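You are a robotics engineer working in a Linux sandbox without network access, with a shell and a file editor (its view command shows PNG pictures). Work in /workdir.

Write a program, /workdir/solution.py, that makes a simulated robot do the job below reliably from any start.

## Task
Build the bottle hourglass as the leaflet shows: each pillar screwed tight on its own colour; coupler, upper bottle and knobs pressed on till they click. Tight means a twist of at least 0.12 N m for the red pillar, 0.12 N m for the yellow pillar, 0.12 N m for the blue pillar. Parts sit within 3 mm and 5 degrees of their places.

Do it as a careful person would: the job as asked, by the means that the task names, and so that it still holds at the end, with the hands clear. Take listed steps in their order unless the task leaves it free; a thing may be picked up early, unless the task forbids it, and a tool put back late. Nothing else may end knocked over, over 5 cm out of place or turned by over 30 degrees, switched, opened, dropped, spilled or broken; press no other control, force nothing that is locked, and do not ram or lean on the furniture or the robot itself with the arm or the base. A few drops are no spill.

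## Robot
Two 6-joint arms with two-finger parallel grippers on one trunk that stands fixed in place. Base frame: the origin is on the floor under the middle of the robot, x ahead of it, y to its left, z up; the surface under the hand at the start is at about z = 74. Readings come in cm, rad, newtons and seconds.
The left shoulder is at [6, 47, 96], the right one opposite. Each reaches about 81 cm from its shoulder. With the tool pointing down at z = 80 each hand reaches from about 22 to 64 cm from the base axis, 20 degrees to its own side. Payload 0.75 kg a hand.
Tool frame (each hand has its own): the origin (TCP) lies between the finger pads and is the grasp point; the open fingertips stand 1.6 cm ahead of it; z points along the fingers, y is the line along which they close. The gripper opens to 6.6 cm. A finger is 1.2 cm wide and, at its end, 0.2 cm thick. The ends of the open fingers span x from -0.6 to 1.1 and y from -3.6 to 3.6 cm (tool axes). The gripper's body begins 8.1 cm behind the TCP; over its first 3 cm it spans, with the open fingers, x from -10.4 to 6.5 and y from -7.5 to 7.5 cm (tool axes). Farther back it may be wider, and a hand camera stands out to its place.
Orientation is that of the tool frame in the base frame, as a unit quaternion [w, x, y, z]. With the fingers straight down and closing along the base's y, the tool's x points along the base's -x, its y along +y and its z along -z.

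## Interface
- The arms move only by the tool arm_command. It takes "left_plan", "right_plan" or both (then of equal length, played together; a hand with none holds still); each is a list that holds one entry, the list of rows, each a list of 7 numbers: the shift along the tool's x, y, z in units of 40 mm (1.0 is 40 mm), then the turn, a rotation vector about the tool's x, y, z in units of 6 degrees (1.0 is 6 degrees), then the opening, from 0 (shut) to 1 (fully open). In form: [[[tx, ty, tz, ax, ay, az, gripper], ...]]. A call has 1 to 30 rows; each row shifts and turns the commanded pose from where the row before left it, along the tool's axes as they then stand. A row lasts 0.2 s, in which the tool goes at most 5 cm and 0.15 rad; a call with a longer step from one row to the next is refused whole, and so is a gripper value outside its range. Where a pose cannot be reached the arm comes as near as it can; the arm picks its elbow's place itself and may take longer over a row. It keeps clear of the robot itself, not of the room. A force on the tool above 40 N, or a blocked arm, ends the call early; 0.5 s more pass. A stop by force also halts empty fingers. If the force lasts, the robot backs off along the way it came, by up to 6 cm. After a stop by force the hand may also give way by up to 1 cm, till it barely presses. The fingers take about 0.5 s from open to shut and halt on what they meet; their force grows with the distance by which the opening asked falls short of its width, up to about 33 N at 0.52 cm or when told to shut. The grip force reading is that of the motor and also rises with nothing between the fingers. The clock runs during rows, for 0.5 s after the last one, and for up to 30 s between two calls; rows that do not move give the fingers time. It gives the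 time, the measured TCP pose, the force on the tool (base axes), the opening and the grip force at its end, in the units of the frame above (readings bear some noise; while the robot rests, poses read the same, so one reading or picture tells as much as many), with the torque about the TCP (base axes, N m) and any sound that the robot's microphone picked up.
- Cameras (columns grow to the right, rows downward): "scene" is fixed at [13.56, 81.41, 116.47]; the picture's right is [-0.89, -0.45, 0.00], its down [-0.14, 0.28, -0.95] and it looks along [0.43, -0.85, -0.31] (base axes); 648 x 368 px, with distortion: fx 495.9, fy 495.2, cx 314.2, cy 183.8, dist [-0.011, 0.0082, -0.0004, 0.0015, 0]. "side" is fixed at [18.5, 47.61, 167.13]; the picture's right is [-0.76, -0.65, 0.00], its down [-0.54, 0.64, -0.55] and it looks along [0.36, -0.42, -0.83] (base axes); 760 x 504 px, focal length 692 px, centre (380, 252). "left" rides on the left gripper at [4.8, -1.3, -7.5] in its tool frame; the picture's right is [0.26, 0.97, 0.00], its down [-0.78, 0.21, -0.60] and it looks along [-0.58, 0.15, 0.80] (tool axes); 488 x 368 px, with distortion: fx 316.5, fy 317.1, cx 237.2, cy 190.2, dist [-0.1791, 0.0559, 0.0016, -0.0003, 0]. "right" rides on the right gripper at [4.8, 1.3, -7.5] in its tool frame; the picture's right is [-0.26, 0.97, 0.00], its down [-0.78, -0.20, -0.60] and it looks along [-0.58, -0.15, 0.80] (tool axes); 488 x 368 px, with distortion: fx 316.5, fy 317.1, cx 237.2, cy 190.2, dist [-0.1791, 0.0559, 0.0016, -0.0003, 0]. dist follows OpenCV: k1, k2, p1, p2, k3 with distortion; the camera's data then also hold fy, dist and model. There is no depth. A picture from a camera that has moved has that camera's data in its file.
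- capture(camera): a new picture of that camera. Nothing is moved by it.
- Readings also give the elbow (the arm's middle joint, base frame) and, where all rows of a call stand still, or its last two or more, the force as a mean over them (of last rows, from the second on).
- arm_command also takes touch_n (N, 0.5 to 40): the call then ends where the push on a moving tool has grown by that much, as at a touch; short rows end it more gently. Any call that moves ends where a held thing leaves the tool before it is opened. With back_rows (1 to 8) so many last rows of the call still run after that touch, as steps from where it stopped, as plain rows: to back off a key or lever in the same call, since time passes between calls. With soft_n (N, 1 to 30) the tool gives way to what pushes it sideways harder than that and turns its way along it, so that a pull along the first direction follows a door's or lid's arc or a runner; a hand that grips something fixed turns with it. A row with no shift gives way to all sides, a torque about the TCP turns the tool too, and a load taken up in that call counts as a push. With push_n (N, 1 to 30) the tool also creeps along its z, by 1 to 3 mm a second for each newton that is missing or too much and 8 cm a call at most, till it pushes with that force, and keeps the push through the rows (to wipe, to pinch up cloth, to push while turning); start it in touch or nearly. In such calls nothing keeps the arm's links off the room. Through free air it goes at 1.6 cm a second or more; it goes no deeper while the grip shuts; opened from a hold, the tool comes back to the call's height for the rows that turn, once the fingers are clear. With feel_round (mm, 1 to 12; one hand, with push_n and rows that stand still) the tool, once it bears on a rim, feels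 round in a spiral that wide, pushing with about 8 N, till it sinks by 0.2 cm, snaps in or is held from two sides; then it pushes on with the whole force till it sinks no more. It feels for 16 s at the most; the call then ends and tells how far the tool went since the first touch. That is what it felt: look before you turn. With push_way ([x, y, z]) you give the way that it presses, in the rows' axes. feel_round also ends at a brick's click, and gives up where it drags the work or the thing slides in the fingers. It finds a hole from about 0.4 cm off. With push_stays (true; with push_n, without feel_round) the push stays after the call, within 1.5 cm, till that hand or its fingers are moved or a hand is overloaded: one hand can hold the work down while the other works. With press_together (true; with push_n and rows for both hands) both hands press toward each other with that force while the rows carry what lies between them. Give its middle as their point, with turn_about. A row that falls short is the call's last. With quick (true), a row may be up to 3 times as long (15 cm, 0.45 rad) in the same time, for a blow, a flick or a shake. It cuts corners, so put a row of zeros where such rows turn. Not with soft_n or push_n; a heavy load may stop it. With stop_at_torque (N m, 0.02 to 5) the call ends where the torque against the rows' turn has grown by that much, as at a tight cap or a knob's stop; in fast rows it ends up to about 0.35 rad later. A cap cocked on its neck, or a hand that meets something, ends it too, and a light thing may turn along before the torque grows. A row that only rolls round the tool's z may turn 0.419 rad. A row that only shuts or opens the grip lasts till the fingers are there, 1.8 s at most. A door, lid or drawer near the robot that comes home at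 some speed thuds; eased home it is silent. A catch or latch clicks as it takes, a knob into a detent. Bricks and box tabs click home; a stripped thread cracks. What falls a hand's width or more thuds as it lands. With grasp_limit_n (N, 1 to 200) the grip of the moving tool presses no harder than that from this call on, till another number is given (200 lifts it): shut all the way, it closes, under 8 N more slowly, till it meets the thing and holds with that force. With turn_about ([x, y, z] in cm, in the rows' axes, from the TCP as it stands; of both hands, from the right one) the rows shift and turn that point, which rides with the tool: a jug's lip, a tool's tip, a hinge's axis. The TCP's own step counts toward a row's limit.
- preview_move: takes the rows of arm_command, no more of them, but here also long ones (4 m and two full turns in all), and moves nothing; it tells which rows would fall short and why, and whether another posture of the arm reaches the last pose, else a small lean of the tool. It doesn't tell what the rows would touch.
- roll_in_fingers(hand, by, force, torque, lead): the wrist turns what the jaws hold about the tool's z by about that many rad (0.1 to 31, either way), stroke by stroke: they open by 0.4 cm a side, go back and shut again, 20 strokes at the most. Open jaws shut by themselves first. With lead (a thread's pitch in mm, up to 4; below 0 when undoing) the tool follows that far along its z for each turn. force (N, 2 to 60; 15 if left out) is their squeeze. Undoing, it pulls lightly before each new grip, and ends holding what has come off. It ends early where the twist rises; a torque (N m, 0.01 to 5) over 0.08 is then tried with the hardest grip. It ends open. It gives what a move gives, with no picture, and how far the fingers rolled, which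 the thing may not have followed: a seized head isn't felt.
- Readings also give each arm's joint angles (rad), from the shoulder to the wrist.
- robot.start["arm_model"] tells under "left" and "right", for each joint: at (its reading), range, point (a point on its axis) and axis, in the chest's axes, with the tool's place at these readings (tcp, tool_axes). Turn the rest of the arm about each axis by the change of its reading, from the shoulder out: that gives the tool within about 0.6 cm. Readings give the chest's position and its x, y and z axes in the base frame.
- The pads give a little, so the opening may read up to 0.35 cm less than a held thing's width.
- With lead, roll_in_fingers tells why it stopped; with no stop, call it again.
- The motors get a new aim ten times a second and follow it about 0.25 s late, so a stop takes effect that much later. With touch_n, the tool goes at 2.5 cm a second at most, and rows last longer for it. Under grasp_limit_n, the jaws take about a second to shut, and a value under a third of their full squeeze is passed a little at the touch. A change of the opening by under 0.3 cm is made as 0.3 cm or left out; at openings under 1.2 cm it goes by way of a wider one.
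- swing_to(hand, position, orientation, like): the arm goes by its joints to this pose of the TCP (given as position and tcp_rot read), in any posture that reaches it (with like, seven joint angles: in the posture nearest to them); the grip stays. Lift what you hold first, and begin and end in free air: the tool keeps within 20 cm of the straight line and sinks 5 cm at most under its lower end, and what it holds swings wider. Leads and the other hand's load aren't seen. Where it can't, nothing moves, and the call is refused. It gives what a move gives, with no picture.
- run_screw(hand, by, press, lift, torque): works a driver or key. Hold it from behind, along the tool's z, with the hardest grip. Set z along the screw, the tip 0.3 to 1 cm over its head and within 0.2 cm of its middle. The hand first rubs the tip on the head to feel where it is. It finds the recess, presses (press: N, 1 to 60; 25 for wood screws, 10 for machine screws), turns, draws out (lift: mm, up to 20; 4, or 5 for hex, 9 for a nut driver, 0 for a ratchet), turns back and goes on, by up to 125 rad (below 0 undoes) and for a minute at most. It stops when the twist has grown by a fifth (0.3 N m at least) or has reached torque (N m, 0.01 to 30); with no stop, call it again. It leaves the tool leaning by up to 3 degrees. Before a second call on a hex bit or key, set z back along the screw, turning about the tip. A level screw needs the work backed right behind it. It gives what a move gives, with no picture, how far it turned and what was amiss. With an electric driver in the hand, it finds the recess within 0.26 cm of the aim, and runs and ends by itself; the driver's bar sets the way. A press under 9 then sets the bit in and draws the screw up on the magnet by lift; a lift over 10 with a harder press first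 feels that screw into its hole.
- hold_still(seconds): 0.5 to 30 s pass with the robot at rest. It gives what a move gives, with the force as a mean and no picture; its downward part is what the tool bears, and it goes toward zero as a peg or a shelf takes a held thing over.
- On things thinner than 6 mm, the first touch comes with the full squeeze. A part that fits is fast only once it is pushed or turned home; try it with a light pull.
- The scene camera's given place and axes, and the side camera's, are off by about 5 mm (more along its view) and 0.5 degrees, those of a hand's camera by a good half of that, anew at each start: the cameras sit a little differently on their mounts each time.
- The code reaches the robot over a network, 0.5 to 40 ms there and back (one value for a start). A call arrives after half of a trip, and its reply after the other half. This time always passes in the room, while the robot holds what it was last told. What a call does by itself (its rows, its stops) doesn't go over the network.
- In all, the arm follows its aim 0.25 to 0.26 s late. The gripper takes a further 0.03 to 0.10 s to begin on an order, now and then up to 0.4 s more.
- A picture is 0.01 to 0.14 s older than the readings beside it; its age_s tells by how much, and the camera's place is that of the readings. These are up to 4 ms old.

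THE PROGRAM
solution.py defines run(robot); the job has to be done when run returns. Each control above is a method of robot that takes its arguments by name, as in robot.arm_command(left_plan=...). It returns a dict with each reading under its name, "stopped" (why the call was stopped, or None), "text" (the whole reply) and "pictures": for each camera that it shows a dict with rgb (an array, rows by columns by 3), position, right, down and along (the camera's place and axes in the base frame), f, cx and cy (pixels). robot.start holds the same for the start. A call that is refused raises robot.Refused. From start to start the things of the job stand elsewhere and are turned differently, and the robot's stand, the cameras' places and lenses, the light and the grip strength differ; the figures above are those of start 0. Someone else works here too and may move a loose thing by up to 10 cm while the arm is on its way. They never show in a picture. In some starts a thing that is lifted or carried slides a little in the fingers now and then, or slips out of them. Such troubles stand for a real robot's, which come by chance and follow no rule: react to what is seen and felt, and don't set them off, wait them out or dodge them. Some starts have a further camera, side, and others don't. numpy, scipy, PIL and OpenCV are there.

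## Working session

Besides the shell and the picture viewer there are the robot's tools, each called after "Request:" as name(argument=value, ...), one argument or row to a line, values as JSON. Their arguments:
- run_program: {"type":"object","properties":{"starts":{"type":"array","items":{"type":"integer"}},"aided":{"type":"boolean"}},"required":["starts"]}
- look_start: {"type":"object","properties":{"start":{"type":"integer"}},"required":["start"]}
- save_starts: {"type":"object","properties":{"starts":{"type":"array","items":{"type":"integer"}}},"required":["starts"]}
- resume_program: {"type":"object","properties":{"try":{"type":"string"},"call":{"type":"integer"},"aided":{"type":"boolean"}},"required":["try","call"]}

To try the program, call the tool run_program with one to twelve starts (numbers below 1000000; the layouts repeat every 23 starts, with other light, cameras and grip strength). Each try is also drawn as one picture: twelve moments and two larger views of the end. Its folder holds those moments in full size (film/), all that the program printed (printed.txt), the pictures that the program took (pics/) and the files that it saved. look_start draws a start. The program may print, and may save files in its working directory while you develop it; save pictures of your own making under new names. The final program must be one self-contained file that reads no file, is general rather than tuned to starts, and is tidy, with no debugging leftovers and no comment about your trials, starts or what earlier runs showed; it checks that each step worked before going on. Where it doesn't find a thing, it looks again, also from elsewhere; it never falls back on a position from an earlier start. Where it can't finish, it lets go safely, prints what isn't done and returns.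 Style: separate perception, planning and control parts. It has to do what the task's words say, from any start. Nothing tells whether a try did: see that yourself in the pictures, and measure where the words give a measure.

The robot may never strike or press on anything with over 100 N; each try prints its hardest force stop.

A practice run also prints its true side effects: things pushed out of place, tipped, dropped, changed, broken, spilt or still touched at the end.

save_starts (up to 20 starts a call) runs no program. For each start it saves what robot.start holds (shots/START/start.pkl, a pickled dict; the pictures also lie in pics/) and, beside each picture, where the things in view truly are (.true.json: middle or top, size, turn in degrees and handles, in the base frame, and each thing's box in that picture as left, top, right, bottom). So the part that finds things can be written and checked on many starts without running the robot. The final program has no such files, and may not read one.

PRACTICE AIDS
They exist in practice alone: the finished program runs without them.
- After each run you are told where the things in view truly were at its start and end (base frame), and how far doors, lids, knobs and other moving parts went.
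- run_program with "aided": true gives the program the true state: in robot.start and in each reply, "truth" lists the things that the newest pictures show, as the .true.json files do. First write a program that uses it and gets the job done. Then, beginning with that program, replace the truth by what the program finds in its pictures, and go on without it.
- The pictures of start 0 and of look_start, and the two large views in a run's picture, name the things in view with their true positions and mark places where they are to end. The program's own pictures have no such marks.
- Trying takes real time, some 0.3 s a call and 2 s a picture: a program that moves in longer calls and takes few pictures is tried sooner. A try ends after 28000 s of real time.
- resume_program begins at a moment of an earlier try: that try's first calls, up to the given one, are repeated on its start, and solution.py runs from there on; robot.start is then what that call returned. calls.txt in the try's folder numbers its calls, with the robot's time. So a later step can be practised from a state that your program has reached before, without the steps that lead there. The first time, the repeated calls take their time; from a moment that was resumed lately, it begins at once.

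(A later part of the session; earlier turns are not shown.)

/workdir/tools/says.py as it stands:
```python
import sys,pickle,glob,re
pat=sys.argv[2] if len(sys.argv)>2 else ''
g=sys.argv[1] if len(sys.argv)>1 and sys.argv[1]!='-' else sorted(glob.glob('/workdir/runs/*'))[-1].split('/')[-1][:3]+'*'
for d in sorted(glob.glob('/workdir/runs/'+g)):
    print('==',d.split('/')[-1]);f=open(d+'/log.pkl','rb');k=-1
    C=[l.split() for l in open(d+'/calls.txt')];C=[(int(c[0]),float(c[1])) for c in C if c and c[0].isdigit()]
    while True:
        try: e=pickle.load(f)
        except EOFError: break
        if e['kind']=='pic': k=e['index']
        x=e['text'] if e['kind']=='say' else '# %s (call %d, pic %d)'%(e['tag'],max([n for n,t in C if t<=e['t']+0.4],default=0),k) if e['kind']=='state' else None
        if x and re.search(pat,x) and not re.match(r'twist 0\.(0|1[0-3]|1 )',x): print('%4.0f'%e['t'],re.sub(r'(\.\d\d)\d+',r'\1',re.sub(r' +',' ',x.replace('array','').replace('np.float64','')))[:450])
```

```bash
cd /workdir; wc -c src/*; ./go.sh ''; cat src/00_head.py src/90_run.py; cat exp/tail.py exp/g1.py | head -80
```

```text
   695 src/00_head.py
  2679 src/10_geometry.py
 11559 src/20_shapes.py
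  7873 src/25_arm.py
   858 src/28_colours.py
 18082 src/30_vision.py
  6110 src/35_calibration.py
 10108 src/40_survey.py
 11218 src/50_planning.py
 13843 src/55_parts.py
 14179 src/60_hand.py
  3420 src/65_rig.py
 11449 src/70_looking.py
 20323 src/75_steps.py
   569 src/90_run.py
132965 total
"""Builds the bottle hourglass of the leaflet with two soft-jointed arms and their hand cameras.

Lengths are in cm and angles in rad. A pose is a 4 x 4 matrix in the base frame. The file has
five parts: geometry, models of the parts and the arms, perception, planning and control; the
steps of the leaflet come last.
"""
import contextlib
import copy
import functools
import itertools
from dataclasses import dataclass, field, replace

import cv2
import numpy as np
from scipy.linalg import block_diag
from scipy.ndimage import minimum_filter, uniform_filter1d
from scipy.sparse.csgraph import dijkstra
from scipy.spatial import ConvexHull, KDTree
from scipy.spatial.transform import Rotation



def run(robot):
    rig = Rig(robot)
    try:
        persist(rig, look_round)
        persist(rig, place_foot)
        for part in rig.parts:
            persist(rig, fit_up_to, part)
    except Setback:
        print("Not mounted:", ", ".join(part.name for part in rig.parts if part not in rig.frame) or "nothing")
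        print("Not tight or clicked:", ", ".join(part.name for part in rig.parts if part in rig.loose) or "nothing")
    else:
        print("The hourglass is built.")
    with contextlib.suppress(Setback):
        persist(rig, clear_hands, tries=3)
run=guarded(run)
def run(robot):
    rig,tag=resume(robot) if robot.start['t']>5 else (Rig(robot),'start')
    rig.setbacks=0;rig.loose={p for p in rig.loose if p.shape not in(COUPLER,EMPTY_BOTTLE)}
    weak=globals().get('WEAK') and int(robot.start['left_position'][0]*100)%WEAK==0;say('weak',weak)
    for p in rig.parts:
        if p.clicks and weak: p.force=5.5
    S=[('start',None),('surveyed',lambda:(persist(rig,look_round),say('missing',[p.name for p in rig.parts if p.pose is None]))),('calibrated',lambda:(persist(rig,place_foot),say('foot',rig.foot.pose[:2,3],np.array(rig.calibration.surprises).round(0))))]
    for p in rig.parts:
        S+=[('mounted '+p.name,lambda p=p:(persist(rig,fit_up_to,p),report(rig,p.name)))]
    S+=[('clear',lambda:(persist(rig,clear_hands),report(rig,'all')))]
    tag=tag.replace('tight','mounted')
    for name,f in S[[n for n,_ in S].index(tag)+1:]:
        f();checkpoint(name)
        if name==globals().get('UNTIL'): break
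run=guarded(run)
```

```bash
cd /workdir; grep -n WEAK solution.py | head; cat exp/dev.py | head -90
```

```text
2766:    weak=globals().get('WEAK') and int(robot.start['left_position'][0]*100)%WEAK==0;say('weak',weak)


import pickle,io,os,traceback,time
np.set_printoptions(precision=2,suppress=True,linewidth=200)
class DEV: rig=None;robot=None;f=None;npic=0;names=None
def _names():
    if DEV.names is None:
        N={}
        for k,v in list(globals().items()):
            if isinstance(v,(Lathe,Plate,Convex)): N['S:'+k]=v
        for k,v in PILLARS.items(): N['P:'+k]=v
        for k,sd in (('FRAME_TRAY',1),('BOTTLE_TRAY',-1)):
            for i,b in enumerate(TRAY_FITTINGS[sd]): N['T:%s%d'%(k,i)]=b.shape
        for k,v in list(globals().items()):
            if isinstance(v,type) and v.__module__==Hand.__module__: N['C:'+k]=v
        N['U']=Rig.UNSEEN;DEV.names=N
    return DEV.names
class _P(pickle.Pickler):
    def persistent_id(s,o):
        if o is DEV.robot and o is not None: return 'robot'
        if isinstance(o,Gripper): return 'G:%d'%o.side
        return s.ids.get(id(o))
_grip=functools.cache(lambda s:Gripper(s))
class _U(pickle.Unpickler):
    def persistent_load(s,k):
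        if k=='robot': return DEV.robot
        if k[:2]=='G:': return _grip(int(k[2:]))
        return _names()[k]
def dumps(o):
    b=io.BytesIO();p=_P(b);p.ids={id(v):k for k,v in _names().items()};p.dump(o);return b.getvalue()
Rig.setbacks=0
def loads(b): return _U(io.BytesIO(b)).load()
def note(**e):
    if DEV.f is None: DEV.f=open('log.pkl','wb')
    pickle.dump(e,DEV.f);DEV.f.flush()
def say(*a): note(kind='say',text=' '.join(str(x) for x in a),t=DEV.rig.left.reply['t'] if DEV.rig else 0)
_call=Hand.call
def _logged(self,control,**a):
    try: _call(self,control,**a)
    except Setback as e: say('SETBACK',e);raise
    finally:
        self.reply={k:v for k,v in self.reply.items() if k not in('pictures','truth','arm_model')};self.other.reply=self.reply
        note(kind='swing' if 'position' in a else 'rows',h=self.name,q=self.q,qc=self.q if 'position' in a else self.aim,goal=self.goal,pose=self.pose,r=self.reply)
Hand.call=_logged
_shoot=Hand.shoot
def _shot(self):
    cap=self.robot.capture;got={}
    class Spy:
        Refused=self.robot.Refused
        def capture(s,**a): got.update(cap(**a));return got
    r,self.robot=self.robot,Spy()
    try: P=_shoot(self)
    finally: self.robot=r
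    P.index=DEV.npic;P.truth=DEV.truth=got.get('truth');d=got['pictures'][self.name]
    for h in DEV.rig.hands: h.reply={k:v for k,v in h.reply.items() if k not in('pictures','truth','arm_model')}
    note(kind='pic',index=DEV.npic,h=self.name,t=self.reply['t'],pic={k:v for k,v in d.items() if k!='rgb'},truth=got.get('truth'),rig=dumps(DEV.rig));DEV.npic+=1
    return P
Hand.shoot=_shot
_init=Rig.__init__
def _rinit(self,robot):
    DEV.robot=robot;_init(self,robot);DEV.rig=self
Rig.__init__=_rinit
def checkpoint(tag,obj=None): note(kind='state',tag=tag,t=DEV.rig.left.reply['t'],rig=dumps(DEV.rig),obj=dumps(obj))
def read_log(run):
    f=open(f'/workdir/runs/{run}/log.pkl','rb');o=[]
    while True:
        try: o.append(pickle.load(f))
        except EOFError: return o
def restore(robot,run):
    DEV.robot=robot;e=[e for e in read_log(run) if 'rig' in e and e['t']<=robot.start['t']+0.01][-1]
    rig=DEV.rig=loads(e['rig'])
    for h in rig.hands: h.take_readings(robot.start)
    print('restored',e['kind'],e.get('tag'),e['t'],robot.start['t']);return rig
def tr(truth,name,near=None):
    c=[t for t in truth or [] if name in t['name']]
    if near is not None: c.sort(key=lambda t:np.linalg.norm(np.array(t['centre'])-near))
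    return c and (np.array(c[0]['centre']),c[0]['tilt'],c[0]['yaw'])
def true_bodies(truth,M):
    B=[]
    for t in truth:
        n=t['name'];c=np.array(t['centre'],float);R=about_z((t["yaw"]-90*(3<t["tilt"]<177))*DEG)@about_y(t["tilt"]*DEG)
        sh=PILLARS[n.split()[0]] if 'pillar' in n else {'hourglass foot':FOOT,'brass collar':COLLAR,'three-armed yoke':YOKE,'cork cup':LOWER_CUP if t['tilt']<90 else UPPER_CUP,'sand-filled mini bottle':SAND_BOTTLE,'ball knob':KNOB,'neck coupler':COUPLER,'empty mini bottle':EMPTY_BOTTLE}[n]
        if sh is UPPER_CUP: R=R@about_y(np.pi)
        if sh in(FOOT,YOKE): R=R@about_z(np.pi/2)
        if sh is YOKE: c=c-1.3*R[:,0]
        b=Body(n,sh,M@make_pose(c-R[:,2]*sh.height/2,R));b.tilted=R[2,2]<0.99;B.append(b)
    return B
def truth0(s):
    import glob,json
    o={}
```

Request:
run_program(
  starts=[920,921,922,924,925,926,931,933,934,937,938,940],
)

```text
start 920: the program ran to its end; ended at 1561 s after 1107 calls; force stops 0; side effects: none; picture: runs/061_start920/film.png
truly, at the start (base frame, cm): hourglass foot middle [48.5, -2.0, 75.1], turned -175.0 degrees; brass collar middle [55.7, 34.2, 75.0], turned -33.0 degrees; brass collar middle [52.1, 29.6, 75.0], turned 156.0 degrees; brass collar middle [59.3, 28.3, 75.0], turned 40.0 degrees; three-armed yoke middle [51.6, 18.5, 76.0], turned 90.0 degrees; cork cup middle [56.2, -39.0, 75.7], turned 158.0 degrees; cork cup middle [44.2, -34.7, 75.7], turned -88.0 degrees; sand-filled mini bottle middle [58.0, -20.9, 79.1], turned -74.0 degrees; red pillar middle [65.0, 24.0, 86.0], turned -90.0 degrees; ball knob middle [60.5, 20.6, 75.7], turned -84.0 degrees; yellow pillar middle [65.0, 16.0, 86.0], turned -90.0 degrees; ball knob middle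 [39.0, 24.2, 75.1], turned 58.0 degrees; blue pillar middle [65.0, 32.0, 86.0], turned -90.0 degrees; ball knob middle [64.8, 38.4, 75.1], turned -118.0 degrees; neck coupler middle [64.7, -35.6, 76.1], turned -172.0 degrees; empty mini bottle middle [60.6, -29.6, 79.1], turned -83.0 degrees
truly, at the end (base frame, cm): hourglass foot middle [32.6, 4.4, 75.1], turned -156.0 degrees; brass collar middle [35.9, 9.0, 96.7], turned 53.0 degrees; brass collar middle [27.1, 5.1, 96.7], turned 112.0 degrees; brass collar middle [34.9, -0.7, 96.7], turned 9.0 degrees; three-armed yoke middle [33.2, 3.2, 95.8], turned -156.0 degrees; cork cup middle [32.6, 4.4, 76.4], turned -144.0 degrees; cork cup middle [32.7, 4.5, 94.9], turned 148.0 degrees; sand-filled mini bottle middle [32.6, 4.4, 81.1], turned -41.0 degrees; red pillar middle [34.9, -0.7, 86.8], turned -129.0 degrees; ball knob middle [35.9, 8.9, 98.3], turned -115.0 degrees; yellow pillar middle [35.9, 8.9, 86.8], turned -97.0 degrees; ball knob middle [34.9, -0.7, 98.3], turned -166.0 degrees; blue pillar middle [27.1, 5.1, 86.8], turned -128.0 degrees; ball knob middle [27.1, 5.1, 98.3], turned -125.0 degrees; neck coupler middle [32.6, 4.4, 85.7], turned -170.0 degrees; empty mini bottle middle [32.7, 4.4, 90.3], turned 2.0 degrees
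Setback: there is no free way for the right hand

start 921: the program ran to its end; ended at 1643 s after 1195 calls; force stops 0; side effects: none; picture: runs/061_start921/film.png
truly, at the start (base frame, cm): hourglass foot middle [46.3, -2.0, 75.1], turned -107.0 degrees; brass collar middle [39.4, 27.0, 74.4], turned -173.0 degrees; brass collar middle [62.0, 28.3, 75.0], turned 112.0 degrees; brass collar middle [62.1, 20.5, 75.0], turned -175.0 degrees; three-armed yoke middle [51.6, 18.5, 76.0], turned 90.0 degrees; cork cup middle [49.1, -38.7, 75.7], turned -164.0 degrees; cork cup middle [40.9, -34.2, 75.7], turned -103.0 degrees; sand-filled mini bottle middle [56.4, -28.7, 79.1], turned 117.0 degrees; red pillar middle [65.0, 24.0, 86.0], turned -90.0 degrees; ball knob middle [53.0, 34.9, 75.7], turned -78.0 degrees; yellow pillar middle [65.0, 16.0, 86.0], turned -90.0 degrees; ball knob middle [57.3, 32.0, 75.7], turned 155.0 degrees; blue pillar middle [65.0, 32.0, 86.0], turned -90.0 degrees; ball knob middle [46.7, 27.3, 75.7], turned 76.0 degrees; neck coupler middle [46.4, -22.9, 76.1], turned -8.0 degrees; empty mini bottle middle [58.1, -38.3, 79.1], turned -103.0 degrees
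truly, at the end (base frame, cm): hourglass foot middle [32.3, 4.2, 75.1], turned -100.0 degrees; brass collar middle [37.8, 3.3, 96.7], turned -53.0 degrees; brass collar middle [28.7, -0.1, 96.7], turned 65.0 degrees; brass collar middle [30.3, 9.4, 96.7], turned 136.0 degrees; three-armed yoke middle [31.8, 5.5, 95.8], turned 21.0 degrees; cork cup middle [32.3, 4.2, 76.4], turned -95.0 degrees; cork cup middle [32.3, 4.2, 94.9], turned 118.0 degrees; sand-filled mini bottle middle [32.3, 4.1, 81.1], turned -156.0 degrees; red pillar middle [37.8, 3.3, 86.8], turned -150.0 degrees; ball knob middle [37.8, 3.3, 98.3], turned -32.0 degrees; yellow pillar middle [30.3, 9.5, 86.8], turned -124.0 degrees; ball knob middle [30.3, 9.5, 98.3], turned 141.0 degrees; blue pillar middle [28.7, -0.1, 86.8], turned -74.0 degrees; ball knob middle [28.7, -0.1, 98.3], turned -111.0 degrees; neck coupler middle [32.3, 4.1, 85.7], turned 41.0 degrees; empty mini bottle middle [32.3, 4.1, 90.3], turned -68.0 degrees
Setback: the red pillar does not go onto its seat

start 922: the program ran to its end; ended at 1562 s after 1099 calls; force stops 0; side effects: none; picture: runs/061_start922/film.png
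truly, at the start (base frame, cm): hourglass foot middle [47.1, -6.5, 75.1], turned -82.0 degrees; brass collar middle [41.6, 19.2, 75.0], turned -43.0 degrees; brass collar middle [53.4, 33.5, 74.4], turned -164.0 degrees; brass collar middle [47.0, 23.6, 75.0], turned 109.0 degrees; three-armed yoke middle [51.3, 11.9, 76.0], turned 92.0 degrees; cork cup middle [45.2, -31.2, 75.7], turned 29.0 degrees; cork cup middle [40.6, -39.1, 75.7], turned -95.0 degrees; sand-filled mini bottle middle [56.5, -33.7, 79.1], turned -22.0 degrees; red pillar middle [64.5, 17.8, 86.0], turned -88.0 degrees; ball knob middle [56.6, 21.7, 75.7], turned 175.0 degrees; yellow pillar middle [64.8, 9.8, 86.0], turned -88.0 degrees; ball knob middle [61.0, 9.2, 75.7], turned 68.0 degrees; blue pillar middle [64.3, 25.8, 86.0], turned -88.0 degrees; ball knob middle [54.8, 26.7, 75.7], turned 47.0 degrees; neck coupler middle [53.4, -27.4, 76.1], turned -70.0 degrees; empty mini bottle middle [49.8, -41.4, 79.1], turned -41.0 degrees
truly, at the end (base frame, cm): hourglass foot middle [29.3, 3.5, 75.1], turned -70.0 degrees; brass collar middle [25.0, 7.0, 96.7], turned -113.0 degrees; brass collar middle [34.5, 5.4, 96.7], turned 157.0 degrees; brass collar middle [28.3, -2.1, 96.7], turned 76.0 degrees; three-armed yoke middle [28.2, 4.3, 95.8], turned 50.0 degrees; cork cup middle [29.3, 3.4, 76.4], turned 111.0 degrees; cork cup middle [29.3, 3.5, 95.0], turned 127.0 degrees; sand-filled mini bottle middle [29.2, 3.4, 81.1], turned 132.0 degrees; red pillar middle [34.6, 5.4, 86.8], turned -114.0 degrees; ball knob middle [34.6, 5.4, 98.3], turned 154.0 degrees; yellow pillar middle [25.0, 7.1, 86.8], turned -146.0 degrees; ball knob middle [28.3, -2.1, 98.3], turned 45.0 degrees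; blue pillar middle [28.3, -2.1, 86.8], turned -125.0 degrees; ball knob middle [25.0, 7.1, 98.3], turned 61.0 degrees; neck coupler middle [29.2, 3.4, 85.7], turned 69.0 degrees; empty mini bottle middle [29.2, 3.5, 90.3], turned 130.0 degrees

start 924: the program ran to its end; ended at 1484 s after 1056 calls; force stops 0; side effects: none; picture: runs/061_start924/film.png
truly, at the start (base frame, cm): hourglass foot middle [48.4, -7.4, 75.1], turned -88.0 degrees; brass collar middle [55.6, 4.7, 74.4], turned -109.0 degrees; brass collar middle [52.1, 22.4, 75.0], turned 83.0 degrees; brass collar middle [56.5, 29.3, 75.0], turned -88.0 degrees; three-armed yoke middle [51.6, 13.5, 76.0], turned 90.0 degrees; cork cup middle [42.4, -29.8, 75.7], turned 14.0 degrees; cork cup middle [45.3, -40.0, 75.7], turned -91.0 degrees; sand-filled mini bottle middle [65.3, -26.2, 79.1], turned 150.0 degrees; red pillar middle [65.0, 19.0, 86.0], turned -90.0 degrees; ball knob middle [42.6, 14.3, 75.7], turned -142.0 degrees; yellow pillar middle [65.0, 11.0, 86.0], turned -90.0 degrees; ball knob middle [61.1, 23.1, 75.7], turned -157.0 degrees; blue pillar middle [65.0, 27.0, 86.0], turned -90.0 degrees; ball knob middle [42.0, 4.9, 75.1], turned 108.0 degrees; neck coupler middle [54.2, -31.8, 76.1], turned -179.0 degrees; empty mini bottle middle [60.1, -35.0, 79.1], turned -175.0 degrees
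truly, at the end (base frame, cm): hourglass foot middle [29.6, 3.3, 75.1], turned -75.0 degrees; brass collar middle [28.2, -2.1, 96.7], turned -87.0 degrees; brass collar middle [25.7, 7.2, 96.7], turned 52.0 degrees; brass collar middle [35.0, 4.8, 96.7], turned 152.0 degrees; three-armed yoke middle [28.6, 4.2, 95.8], turned 45.0 degrees; cork cup middle [29.6, 3.3, 76.4], turned 98.0 degrees; cork cup middle [29.6, 3.3, 94.9], turned -30.0 degrees; sand-filled mini bottle middle [29.5, 3.2, 81.1], turned 172.0 degrees; red pillar middle [35.0, 4.8, 86.8], turned -120.0 degrees; ball knob middle [25.6, 7.2, 98.3], turned 164.0 degrees; yellow pillar middle [25.6, 7.2, 86.8], turned -147.0 degrees; ball knob middle [35.0, 4.8, 98.3], turned 154.0 degrees; blue pillar middle [28.2, -2.1, 86.8], turned -98.0 degrees; ball knob middle [28.2, -2.1, 98.3], turned 149.0 degrees; neck coupler middle [29.5, 3.2, 85.7], turned -178.0 degrees; empty mini bottle middle [29.6, 3.3, 90.3], turned -122.0 degrees

start 925: the program ran to its end; ended at 1545 s after 1091 calls; force stops 0; side effects: none; picture: runs/061_start925/film.png
truly, at the start (base frame, cm): hourglass foot middle [45.7, -2.1, 75.1], turned 94.0 degrees; brass collar middle [58.0, 28.1, 75.0], turned -54.0 degrees; brass collar middle [60.1, 15.6, 75.0], turned 41.0 degrees; brass collar middle [44.0, 38.0, 74.4], turned -11.0 degrees; three-armed yoke middle [51.6, 18.5, 76.0], turned 90.0 degrees; cork cup middle [41.2, -31.1, 75.7], turned -101.0 degrees; cork cup middle [45.3, -38.6, 75.7], turned -80.0 degrees; sand-filled mini bottle middle [61.2, -25.8, 79.1], turned -133.0 degrees; red pillar middle [65.0, 24.0, 86.0], turned -90.0 degrees; ball knob middle [34.0, 28.1, 75.1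], turned 90.0 degrees; yellow pillar middle [65.0, 16.0, 86.0], turned -90.0 degrees; ball knob middle [43.2, 17.5, 75.7], turned -19.0 degrees; blue pillar middle [65.0, 32.0, 86.0], turned -90.0 degrees; ball knob middle [61.3, 34.9, 75.7], turned -171.0 degrees; neck coupler middle [53.1, -28.6, 76.1], turned 125.0 degrees; empty mini bottle middle [53.1, -36.8, 79.1], turned -120.0 degrees
truly, at the end (base frame, cm): hourglass foot middle [32.0, 4.7, 75.1], turned 102.0 degrees; brass collar middle [35.7, 0.6, 96.7], turned -95.0 degrees; brass collar middle [26.5, 3.5, 96.7], turned 7.0 degrees; brass collar middle [33.7, 10.0, 96.7], turned -169.0 degrees; three-armed yoke middle [30.6, 4.4, 95.8], turned 102.0 degrees; cork cup middle [32.0, 4.7, 76.4], turned -23.0 degrees; cork cup middle [31.9, 4.7, 94.9], turned 166.0 degrees; sand-filled mini bottle middle [32.0, 4.6, 81.1], turned -51.0 degrees; red pillar middle [26.5, 3.5, 86.8], turned -139.0 degrees; ball knob middle [33.7, 10.0, 98.3], turned 39.0 degrees; yellow pillar middle [35.7, 0.5, 86.8], turned -132.0 degrees; ball knob middle [35.7, 0.5, 98.3], turned 115.0 degrees; blue pillar middle [33.7, 10.0, 86.8], turned -130.0 degrees; ball knob middle [26.5, 3.5, 98.3], turned -153.0 degrees; neck coupler middle [32.0, 4.6, 85.7], turned 174.0 degrees; empty mini bottle middle [31.9, 4.6, 90.3], turned -18.0 degrees
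Setback: the right arm fell short

start 926: the program ran to its end; ended at 1550 s after 1130 calls; force stops 0; side effects: none; picture: runs/061_start926/film.png
truly, at the start (base frame, cm): hourglass foot middle [56.6, 0.9, 75.1], turned 178.0 degrees; brass collar middle [39.2, 22.2, 74.4], turned -79.0 degrees; brass collar middle [42.8, 26.0, 75.0], turned 94.0 degrees; brass collar middle [55.4, 28.9, 75.0], turned 73.0 degrees; three-armed yoke middle [51.6, 18.5, 76.0], turned 90.0 degrees; cork cup middle [61.5, -21.3, 75.7], turned 178.0 degrees; cork cup middle [41.5, -30.1, 75.7], turned -111.0 degrees; sand-filled mini bottle middle [52.7, -21.8, 79.1], turned 32.0 degrees; red pillar middle [65.0, 24.0, 86.0], turned -90.0 degrees; ball knob middle [42.7, 17.7, 75.7], turned -86.0 degrees; yellow pillar middle [65.0, 16.0, 86.0], turned -90.0 degrees; ball knob middle [60.0, 17.0, 75.7], turned -47.0 degrees; blue pillar middle [65.0, 32.0, 86.0], turned -90.0 degrees; ball knob middle [59.7, 34.3, 75.7], turned -167.0 degrees; neck coupler middle [49.3, -34.0, 76.1], turned -23.0 degrees; empty mini bottle middle [58.0, -36.4, 79.1], turned -111.0 degrees
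truly, at the end (base frame, cm): hourglass foot middle [31.0, 4.7, 75.1], turned 164.0 degrees; brass collar middle [29.5, -0.7, 96.7], turned 46.0 degrees; brass collar middle [27.1, 8.7, 96.7], turned -131.0 degrees; brass collar middle [36.4, 6.1, 96.7], turned 37.0 degrees; three-armed yoke middle [30.7, 3.4, 95.8], turned 164.0 degrees; cork cup middle [31.0, 4.7, 76.4], turned -113.0 degrees; cork cup middle [31.0, 4.7, 94.9], turned 122.0 degrees; sand-filled mini bottle middle [31.0, 4.7, 81.1], turned 16.0 degrees; red pillar middle [29.5, -0.7, 86.8], turned -148.0 degrees; ball knob middle [29.5, -0.7, 98.3], turned 19.0 degrees; yellow pillar middle [36.4, 6.1, 86.8], turned -120.0 degrees; ball knob middle [36.4, 6.1, 98.3], turned -52.0 degrees; blue pillar middle [27.1, 8.7, 86.8], turned -149.0 degrees; ball knob middle [27.1, 8.7, 98.3], turned 49.0 degrees; neck coupler middle [31.0, 4.7, 85.7], turned 15.0 degrees; empty mini bottle middle [30.9, 4.7, 90.3], turned -59.0 degrees

start 931: the program ran to its end; ended at 1689 s after 1246 calls; force stops 0; side effects: none; picture: runs/061_start931/film.png
truly, at the start (base frame, cm): hourglass foot middle [46.8, -1.9, 75.1], turned -64.0 degrees; brass collar middle [39.2, 20.1, 74.4], turned -108.0 degrees; brass collar middle [67.9, 27.6, 75.0], turned 15.0 degrees; brass collar middle [47.2, 34.7, 75.0], turned -15.0 degrees; three-armed yoke middle [51.6, 18.5, 76.0], turned 90.0 degrees; cork cup middle [45.7, -17.4, 75.7], turned 67.0 degrees; cork cup middle [40.8, -35.2, 75.7], turned -98.0 degrees; sand-filled mini bottle middle [58.2, -22.2, 79.1], turned 28.0 degrees; red pillar middle [65.0, 24.0, 86.0], turned -90.0 degrees; ball knob middle [54.1, 29.1, 75.7],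 turned -122.0 degrees; yellow pillar middle [65.0, 16.0, 86.0], turned -90.0 degrees; ball knob middle [62.6, 19.5, 75.7], turned -8.0 degrees; blue pillar middle [65.0, 32.0, 86.0], turned -90.0 degrees; ball knob middle [39.8, 38.4, 75.1], turned 64.0 degrees; neck coupler middle [53.4, -31.4, 76.1], turned 131.0 degrees; empty mini bottle middle [60.7, -30.7, 79.1], turned 53.0 degrees
truly, at the end (base frame, cm): hourglass foot middle [31.5, 4.8, 75.1], turned -52.0 degrees; brass collar middle [35.9, 8.2, 96.7], turned 5.0 degrees; brass collar middle [32.3, -0.8, 96.7], turned -8.0 degrees; brass collar middle [26.3, 6.8, 96.7], turned 151.0 degrees; three-armed yoke middle [31.7, 3.4, 95.8], turned -172.0 degrees; cork cup middle [31.5, 4.7, 76.4], turned 142.0 degrees; cork cup middle [31.5, 4.7, 94.9], turned -52.0 degrees; sand-filled mini bottle middle [31.4, 4.7, 81.1], turned 44.0 degrees; red pillar middle [35.9, 8.2, 86.8], turned -137.0 degrees; ball knob middle [26.3, 6.8, 98.3], turned 147.0 degrees; yellow pillar middle [26.3, 6.8, 86.8], turned -127.0 degrees; ball knob middle [32.3, -0.8, 98.3], turned -81.0 degrees; blue pillar middle [32.3, -0.8, 86.8], turned -54.0 degrees; ball knob middle [35.9, 8.2, 98.3], turned -131.0 degrees; neck coupler middle [31.4, 4.7, 85.7], turned 172.0 degrees; empty mini bottle middle [31.5, 4.7, 90.3], turned 130.0 degrees
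Setback: the blue pillar does not go onto its seat
Setback: the blue pillar does not go onto its seat
Setback: the blue pillar does not go onto its seat
Setback: the left arm fell short
Setback: the left arm fell short

start 933: the program ran to its end; ended at 1578 s after 1134 calls; force stops 0; side effects: none; picture: runs/061_start933/film.png
truly, at the start (base frame, cm): hourglass foot middle [49.4, -5.4, 75.1], turned -82.0 degrees; brass collar middle [58.2, 28.3, 75.0], turned 98.0 degrees; brass collar middle [50.9, 33.4, 74.4], turned 106.0 degrees; brass collar middle [52.4, 25.8, 75.0], turned -80.0 degrees; three-armed yoke middle [51.6, 13.5, 76.0], turned 90.0 degrees; cork cup middle [46.4, -21.7, 75.7], turned -119.0 degrees; cork cup middle [44.2, -40.3, 75.7], turned -81.0 degrees; sand-filled mini bottle middle [60.3, -22.7, 79.1], turned -43.0 degrees; red pillar middle [65.0, 19.0, 86.0], turned -90.0 degrees; ball knob middle [39.1, 29.1, 75.1], turned 56.0 degrees; yellow pillar middle [65.0, 11.0, 86.0], turned -90.0 degrees; ball knob middle [61.6, 15.2, 75.7], turned 59.0 degrees; blue pillar middle [65.0, 27.0, 86.0], turned -90.0 degrees; ball knob middle [42.4, 15.1, 75.7], turned -12.0 degrees; neck coupler middle [51.6, -35.7, 76.1], turned 105.0 degrees; empty mini bottle middle [60.8, -32.0, 79.1], turned 174.0 degrees
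truly, at the end (base frame, cm): hourglass foot middle [30.2, 2.3, 75.1], turned -73.0 degrees; brass collar middle [35.5, 4.0, 96.7], turned 62.0 degrees; brass collar middle [26.1, 6.1, 96.7], turned -50.0 degrees; brass collar middle [29.0, -3.1, 96.7], turned -124.0 degrees; three-armed yoke middle [29.2, 3.3, 95.8], turned 47.0 degrees; cork cup middle [30.2, 2.3, 76.4], turned -57.0 degrees; cork cup middle [30.2, 2.4, 94.9], turned -180.0 degrees; sand-filled mini bottle middle [30.1, 2.3, 81.1], turned 71.0 degrees; red pillar middle [35.6, 4.0, 86.8], turned -135.0 degrees; ball knob middle [35.6, 4.0, 98.3], turned 13.0 degrees; yellow pillar middle [26.1, 6.1, 86.8], turned -120.0 degrees; ball knob middle [26.1, 6.1, 98.3], turned 5.0 degrees; blue pillar middle [29.0, -3.1, 86.8], turned -131.0 degrees; ball knob middle [29.0, -3.1, 98.3], turned 114.0 degrees; neck coupler middle [30.1, 2.3, 85.7], turned -172.0 degrees; empty mini bottle middle [30.1, 2.4, 90.3], turned -140.0 degrees

start 934: the program ran to its end; ended at 1613 s after 1169 calls; force stops 0; side effects: none; picture: runs/061_start934/film.png
truly, at the start (base frame, cm): hourglass foot middle [48.6, -2.7, 75.1], turned -78.0 degrees; brass collar middle [49.8, 37.2, 74.4], turned -31.0 degrees; brass collar middle [50.0, 30.5, 75.0], turned -157.0 degrees; brass collar middle [58.7, 32.0, 75.0], turned -144.0 degrees; three-armed yoke middle [51.5, 17.6, 76.0], turned 92.0 degrees; cork cup middle [50.2, -37.8, 75.7], turned -14.0 degrees; cork cup middle [41.9, -34.8, 75.7], turned -96.0 degrees; sand-filled mini bottle middle [56.7, -21.3, 79.1], turned -28.0 degrees; red pillar middle [64.6, 23.6, 86.0], turned -88.0 degrees; ball knob middle [59.8, 21.9, 75.7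], turned 73.0 degrees; yellow pillar middle [65.0, 15.6, 86.0], turned -88.0 degrees; ball knob middle [42.5, 39.3, 75.0], turned 11.0 degrees; blue pillar middle [64.3, 31.6, 86.0], turned -88.0 degrees; ball knob middle [58.1, 27.8, 75.7], turned 123.0 degrees; neck coupler middle [63.4, -28.3, 76.1], turned -3.0 degrees; empty mini bottle middle [49.2, -19.9, 79.1], turned 133.0 degrees
truly, at the end (base frame, cm): hourglass foot middle [32.0, 3.7, 75.1], turned -65.0 degrees; brass collar middle [37.0, 6.1, 96.7], turned -178.0 degrees; brass collar middle [27.4, 6.9, 96.7], turned 169.0 degrees; brass collar middle [31.5, -1.9, 96.7], turned 164.0 degrees; three-armed yoke middle [31.9, 2.3, 95.8], turned 175.0 degrees; cork cup middle [32.0, 3.6, 76.4], turned 78.0 degrees; cork cup middle [32.0, 3.7, 94.9], turned -47.0 degrees; sand-filled mini bottle middle [31.9, 3.6, 81.1], turned -63.0 degrees; red pillar middle [37.0, 6.1, 86.8], turned -124.0 degrees; ball knob middle [27.4, 6.9, 98.3], turned 65.0 degrees; yellow pillar middle [27.4, 6.9, 86.8], turned -121.0 degrees; ball knob middle [31.5, -1.9, 98.3], turned 136.0 degrees; blue pillar middle [31.5, -1.9, 86.8], turned -67.0 degrees; ball knob middle [37.0, 6.1, 98.3], turned 87.0 degrees; neck coupler middle [32.0, 3.6, 85.7], turned 8.0 degrees; empty mini bottle middle [32.0, 3.6, 90.3], turned -168.0 degrees

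start 937: the program ran to its end; ended at 1612 s after 1137 calls; force stops 0; side effects: none; picture: runs/061_start937/film.png
truly, at the start (base frame, cm): hourglass foot middle [49.0, 1.0, 75.1], turned 92.0 degrees; brass collar middle [61.0, 33.2, 75.0], turned -4.0 degrees; brass collar middle [55.6, 32.3, 75.0], turned 14.0 degrees; brass collar middle [42.6, 21.9, 75.0], turned -136.0 degrees; three-armed yoke middle [51.6, 18.5, 76.0], turned 90.0 degrees; cork cup middle [49.7, -13.3, 75.7], turned -114.0 degrees; cork cup middle [46.9, -32.0, 75.7], turned -89.0 degrees; sand-filled mini bottle middle [45.8, -23.7, 79.1], turned -97.0 degrees; red pillar middle [65.0, 24.0, 86.0], turned -90.0 degrees; ball knob middle [61.0, 26.7, 75.7], turned -155.0 degrees; yellow pillar middle [65.0, 16.0, 86.0], turned -90.0 degrees; ball knob middle [59.9, 18.0, 75.7], turned -114.0 degrees; blue pillar middle [65.0, 32.0, 86.0], turned -90.0 degrees; ball knob middle [61.2, 44.1, 75.0], turned -149.0 degrees; neck coupler middle [66.2, -26.4, 76.1], turned 39.0 degrees; empty mini bottle middle [57.8, -30.3, 79.1], turned -109.0 degrees
truly, at the end (base frame, cm): hourglass foot middle [31.2, 4.5, 75.1], turned 82.0 degrees; brass collar middle [34.7, 8.9, 96.7], turned -49.0 degrees; brass collar middle [33.2, -0.7, 96.7], turned -24.0 degrees; brass collar middle [25.7, 5.3, 96.7], turned -16.0 degrees; three-armed yoke middle [29.8, 4.7, 95.8], turned -98.0 degrees; cork cup middle [31.2, 4.5, 76.4], turned -68.0 degrees; cork cup middle [31.3, 4.5, 94.9], turned -44.0 degrees; sand-filled mini bottle middle [31.2, 4.5, 81.1], turned -74.0 degrees; red pillar middle [25.6, 5.3, 86.8], turned -139.0 degrees; ball knob middle [67.3, 31.0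, 75.6], turned -23.0 degrees; yellow pillar middle [33.2, -0.7, 86.8], turned -178.0 degrees; ball knob middle [59.8, 18.0, 75.7], turned -114.0 degrees; blue pillar middle [34.7, 8.9, 86.8], turned -128.0 degrees; ball knob middle [61.2, 44.1, 75.0], turned -149.0 degrees; neck coupler middle [31.2, 4.5, 85.7], turned -173.0 degrees; empty mini bottle middle [31.3, 4.5, 90.3], turned -20.0 degrees
Setback: the right arm fell short
Setback: the lower cup cannot be seated as it is held
Setback: the yoke slipped out of the fingers
Setback: the knob on the red pillar cannot be taken as it lies
Setback: the knob on the red pillar cannot be taken as it lies
Setback: the knob on the red pillar cannot be taken as it lies
Setback: the knob on the red pillar cannot be taken as it lies
Setback: the knob on the red pillar cannot be taken as it lies
Setback: the knob on the red pillar cannot be taken as it lies
Setback: the knob on the red pillar cannot be taken as it lies
Setback: the knob on the red pillar cannot be taken as it lies

start 938: the program ran to its end; ended at 1450 s after 1054 calls; force stops 0; side effects: none; picture: runs/061_start938/film.png
truly, at the start (base frame, cm): hourglass foot middle [52.6, -2.6, 75.1], turned 8.0 degrees; brass collar middle [44.1, 17.9, 75.0], turned -68.0 degrees; brass collar middle [39.8, 29.5, 74.4], turned 113.0 degrees; brass collar middle [40.0, 38.2, 74.4], turned -73.0 degrees; three-armed yoke middle [52.1, 17.3, 76.0], turned 90.0 degrees; cork cup middle [51.3, -35.7, 75.7], turned -16.0 degrees; cork cup middle [41.3, -38.0, 75.7], turned -81.0 degrees; sand-filled mini bottle middle [55.3, -24.2, 79.1], turned -77.0 degrees; red pillar middle [65.5, 22.8, 86.0], turned -90.0 degrees; ball knob middle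 [57.2, 33.4, 75.7], turned -108.0 degrees; yellow pillar middle [65.4, 14.8, 86.0], turned -90.0 degrees; ball knob middle [54.8, 27.2, 75.7], turned -88.0 degrees; blue pillar middle [65.5, 30.8, 86.0], turned -90.0 degrees; ball knob middle [61.8, 28.5, 75.7], turned 14.0 degrees; neck coupler middle [62.1, -29.4, 76.1], turned -64.0 degrees; empty mini bottle middle [47.2, -26.8, 79.1], turned 55.0 degrees
truly, at the end (base frame, cm): hourglass foot middle [32.2, 4.0, 75.1], turned 23.0 degrees; brass collar middle [37.8, 3.4, 96.7], turned -89.0 degrees; brass collar middle [28.9, -0.5, 96.7], turned -126.0 degrees; brass collar middle [30.1, 9.2, 96.7], turned 70.0 degrees; three-armed yoke middle [31.7, 5.3, 95.8], turned 23.0 degrees; cork cup middle [32.2, 4.0, 76.4], turned 34.0 degrees; cork cup middle [32.2, 4.0, 94.9], turned -34.0 degrees; sand-filled mini bottle middle [32.3, 4.0, 81.1], turned -38.0 degrees; red pillar middle [30.0, 9.2, 86.8], turned -117.0 degrees; ball knob middle [30.0, 9.2, 98.3], turned 126.0 degrees; yellow pillar middle [28.9, -0.5, 86.8], turned -49.0 degrees; ball knob middle [37.8, 3.4, 98.3], turned -128.0 degrees; blue pillar middle [37.8, 3.4, 86.8], turned 157.0 degrees; ball knob middle [28.9, -0.5, 98.3], turned -48.0 degrees; neck coupler middle [32.3, 4.0, 85.7], turned 32.0 degrees; empty mini bottle middle [32.3, 4.0, 90.3], turned -12.0 degrees
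Setback: the right arm fell short

start 940: the program ran to its end; ended at 1575 s after 1128 calls; force stops 0; side effects: none; picture: runs/061_start940/film.png
truly, at the start (base frame, cm): hourglass foot middle [46.0, -0.1, 75.1], turned -90.0 degrees; brass collar middle [39.2, 16.9, 75.0], turned -136.0 degrees; brass collar middle [39.6, 24.5, 75.0], turned -139.0 degrees; brass collar middle [41.0, 38.3, 75.0], turned 90.0 degrees; three-armed yoke middle [48.5, 21.4, 76.0], turned 85.0 degrees; cork cup middle [47.8, -23.8, 75.7], turned -33.0 degrees; cork cup middle [45.4, -38.4, 75.7], turned -76.0 degrees; sand-filled mini bottle middle [57.4, -24.5, 79.1], turned 19.0 degrees; red pillar middle [62.2, 25.8, 86.0], turned -95.0 degrees; ball knob middle [44.5, 32.1, 75.7], turned 177.0 degrees; yellow pillar middle [61.6, 17.8, 86.0], turned -95.0 degrees; ball knob middle [54.5, 35.5, 75.7], turned -120.0 degrees; blue pillar middle [62.9, 33.8, 86.0], turned -95.0 degrees; ball knob middle [61.9, 11.8, 75.2], turned 175.0 degrees; neck coupler middle [65.2, -26.4, 76.1], turned -168.0 degrees; empty mini bottle middle [57.2, -34.3, 79.1], turned 21.0 degrees
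truly, at the end (base frame, cm): hourglass foot middle [32.9, 4.5, 75.1], turned -85.0 degrees; brass collar middle [30.5, -0.5, 96.7], turned -63.0 degrees; brass collar middle [38.5, 4.9, 96.7], turned 1.0 degrees; brass collar middle [29.7, 9.1, 96.7], turned -105.0 degrees; three-armed yoke middle [32.3, 3.2, 95.8], turned 155.0 degrees; cork cup middle [32.9, 4.5, 76.4], turned 15.0 degrees; cork cup middle [32.9, 4.4, 94.9], turned 135.0 degrees; sand-filled mini bottle middle [32.8, 4.5, 81.1], turned 123.0 degrees; red pillar middle [38.5, 4.9, 86.8], turned -154.0 degrees; ball knob middle [29.7, 9.1, 98.3], turned -83.0 degrees; yellow pillar middle [29.7, 9.1, 86.8], turned -109.0 degrees; ball knob middle [38.5, 4.9, 98.3], turned -170.0 degrees; blue pillar middle [30.5, -0.6, 86.8], turned -98.0 degrees; ball knob middle [30.5, -0.6, 98.3], turned 174.0 degrees; neck coupler middle [32.8, 4.5, 85.7], turned 67.0 degrees; empty mini bottle middle [32.8, 4.4, 90.3], turned 65.0 degrees
Setback: the lower cup cannot be seated as it is held
```

```bash
cd /workdir; python tools/says.py runs/061_start937 2>/dev/null | tail -70 | cut -c1-220
```

```text
(no output)
```

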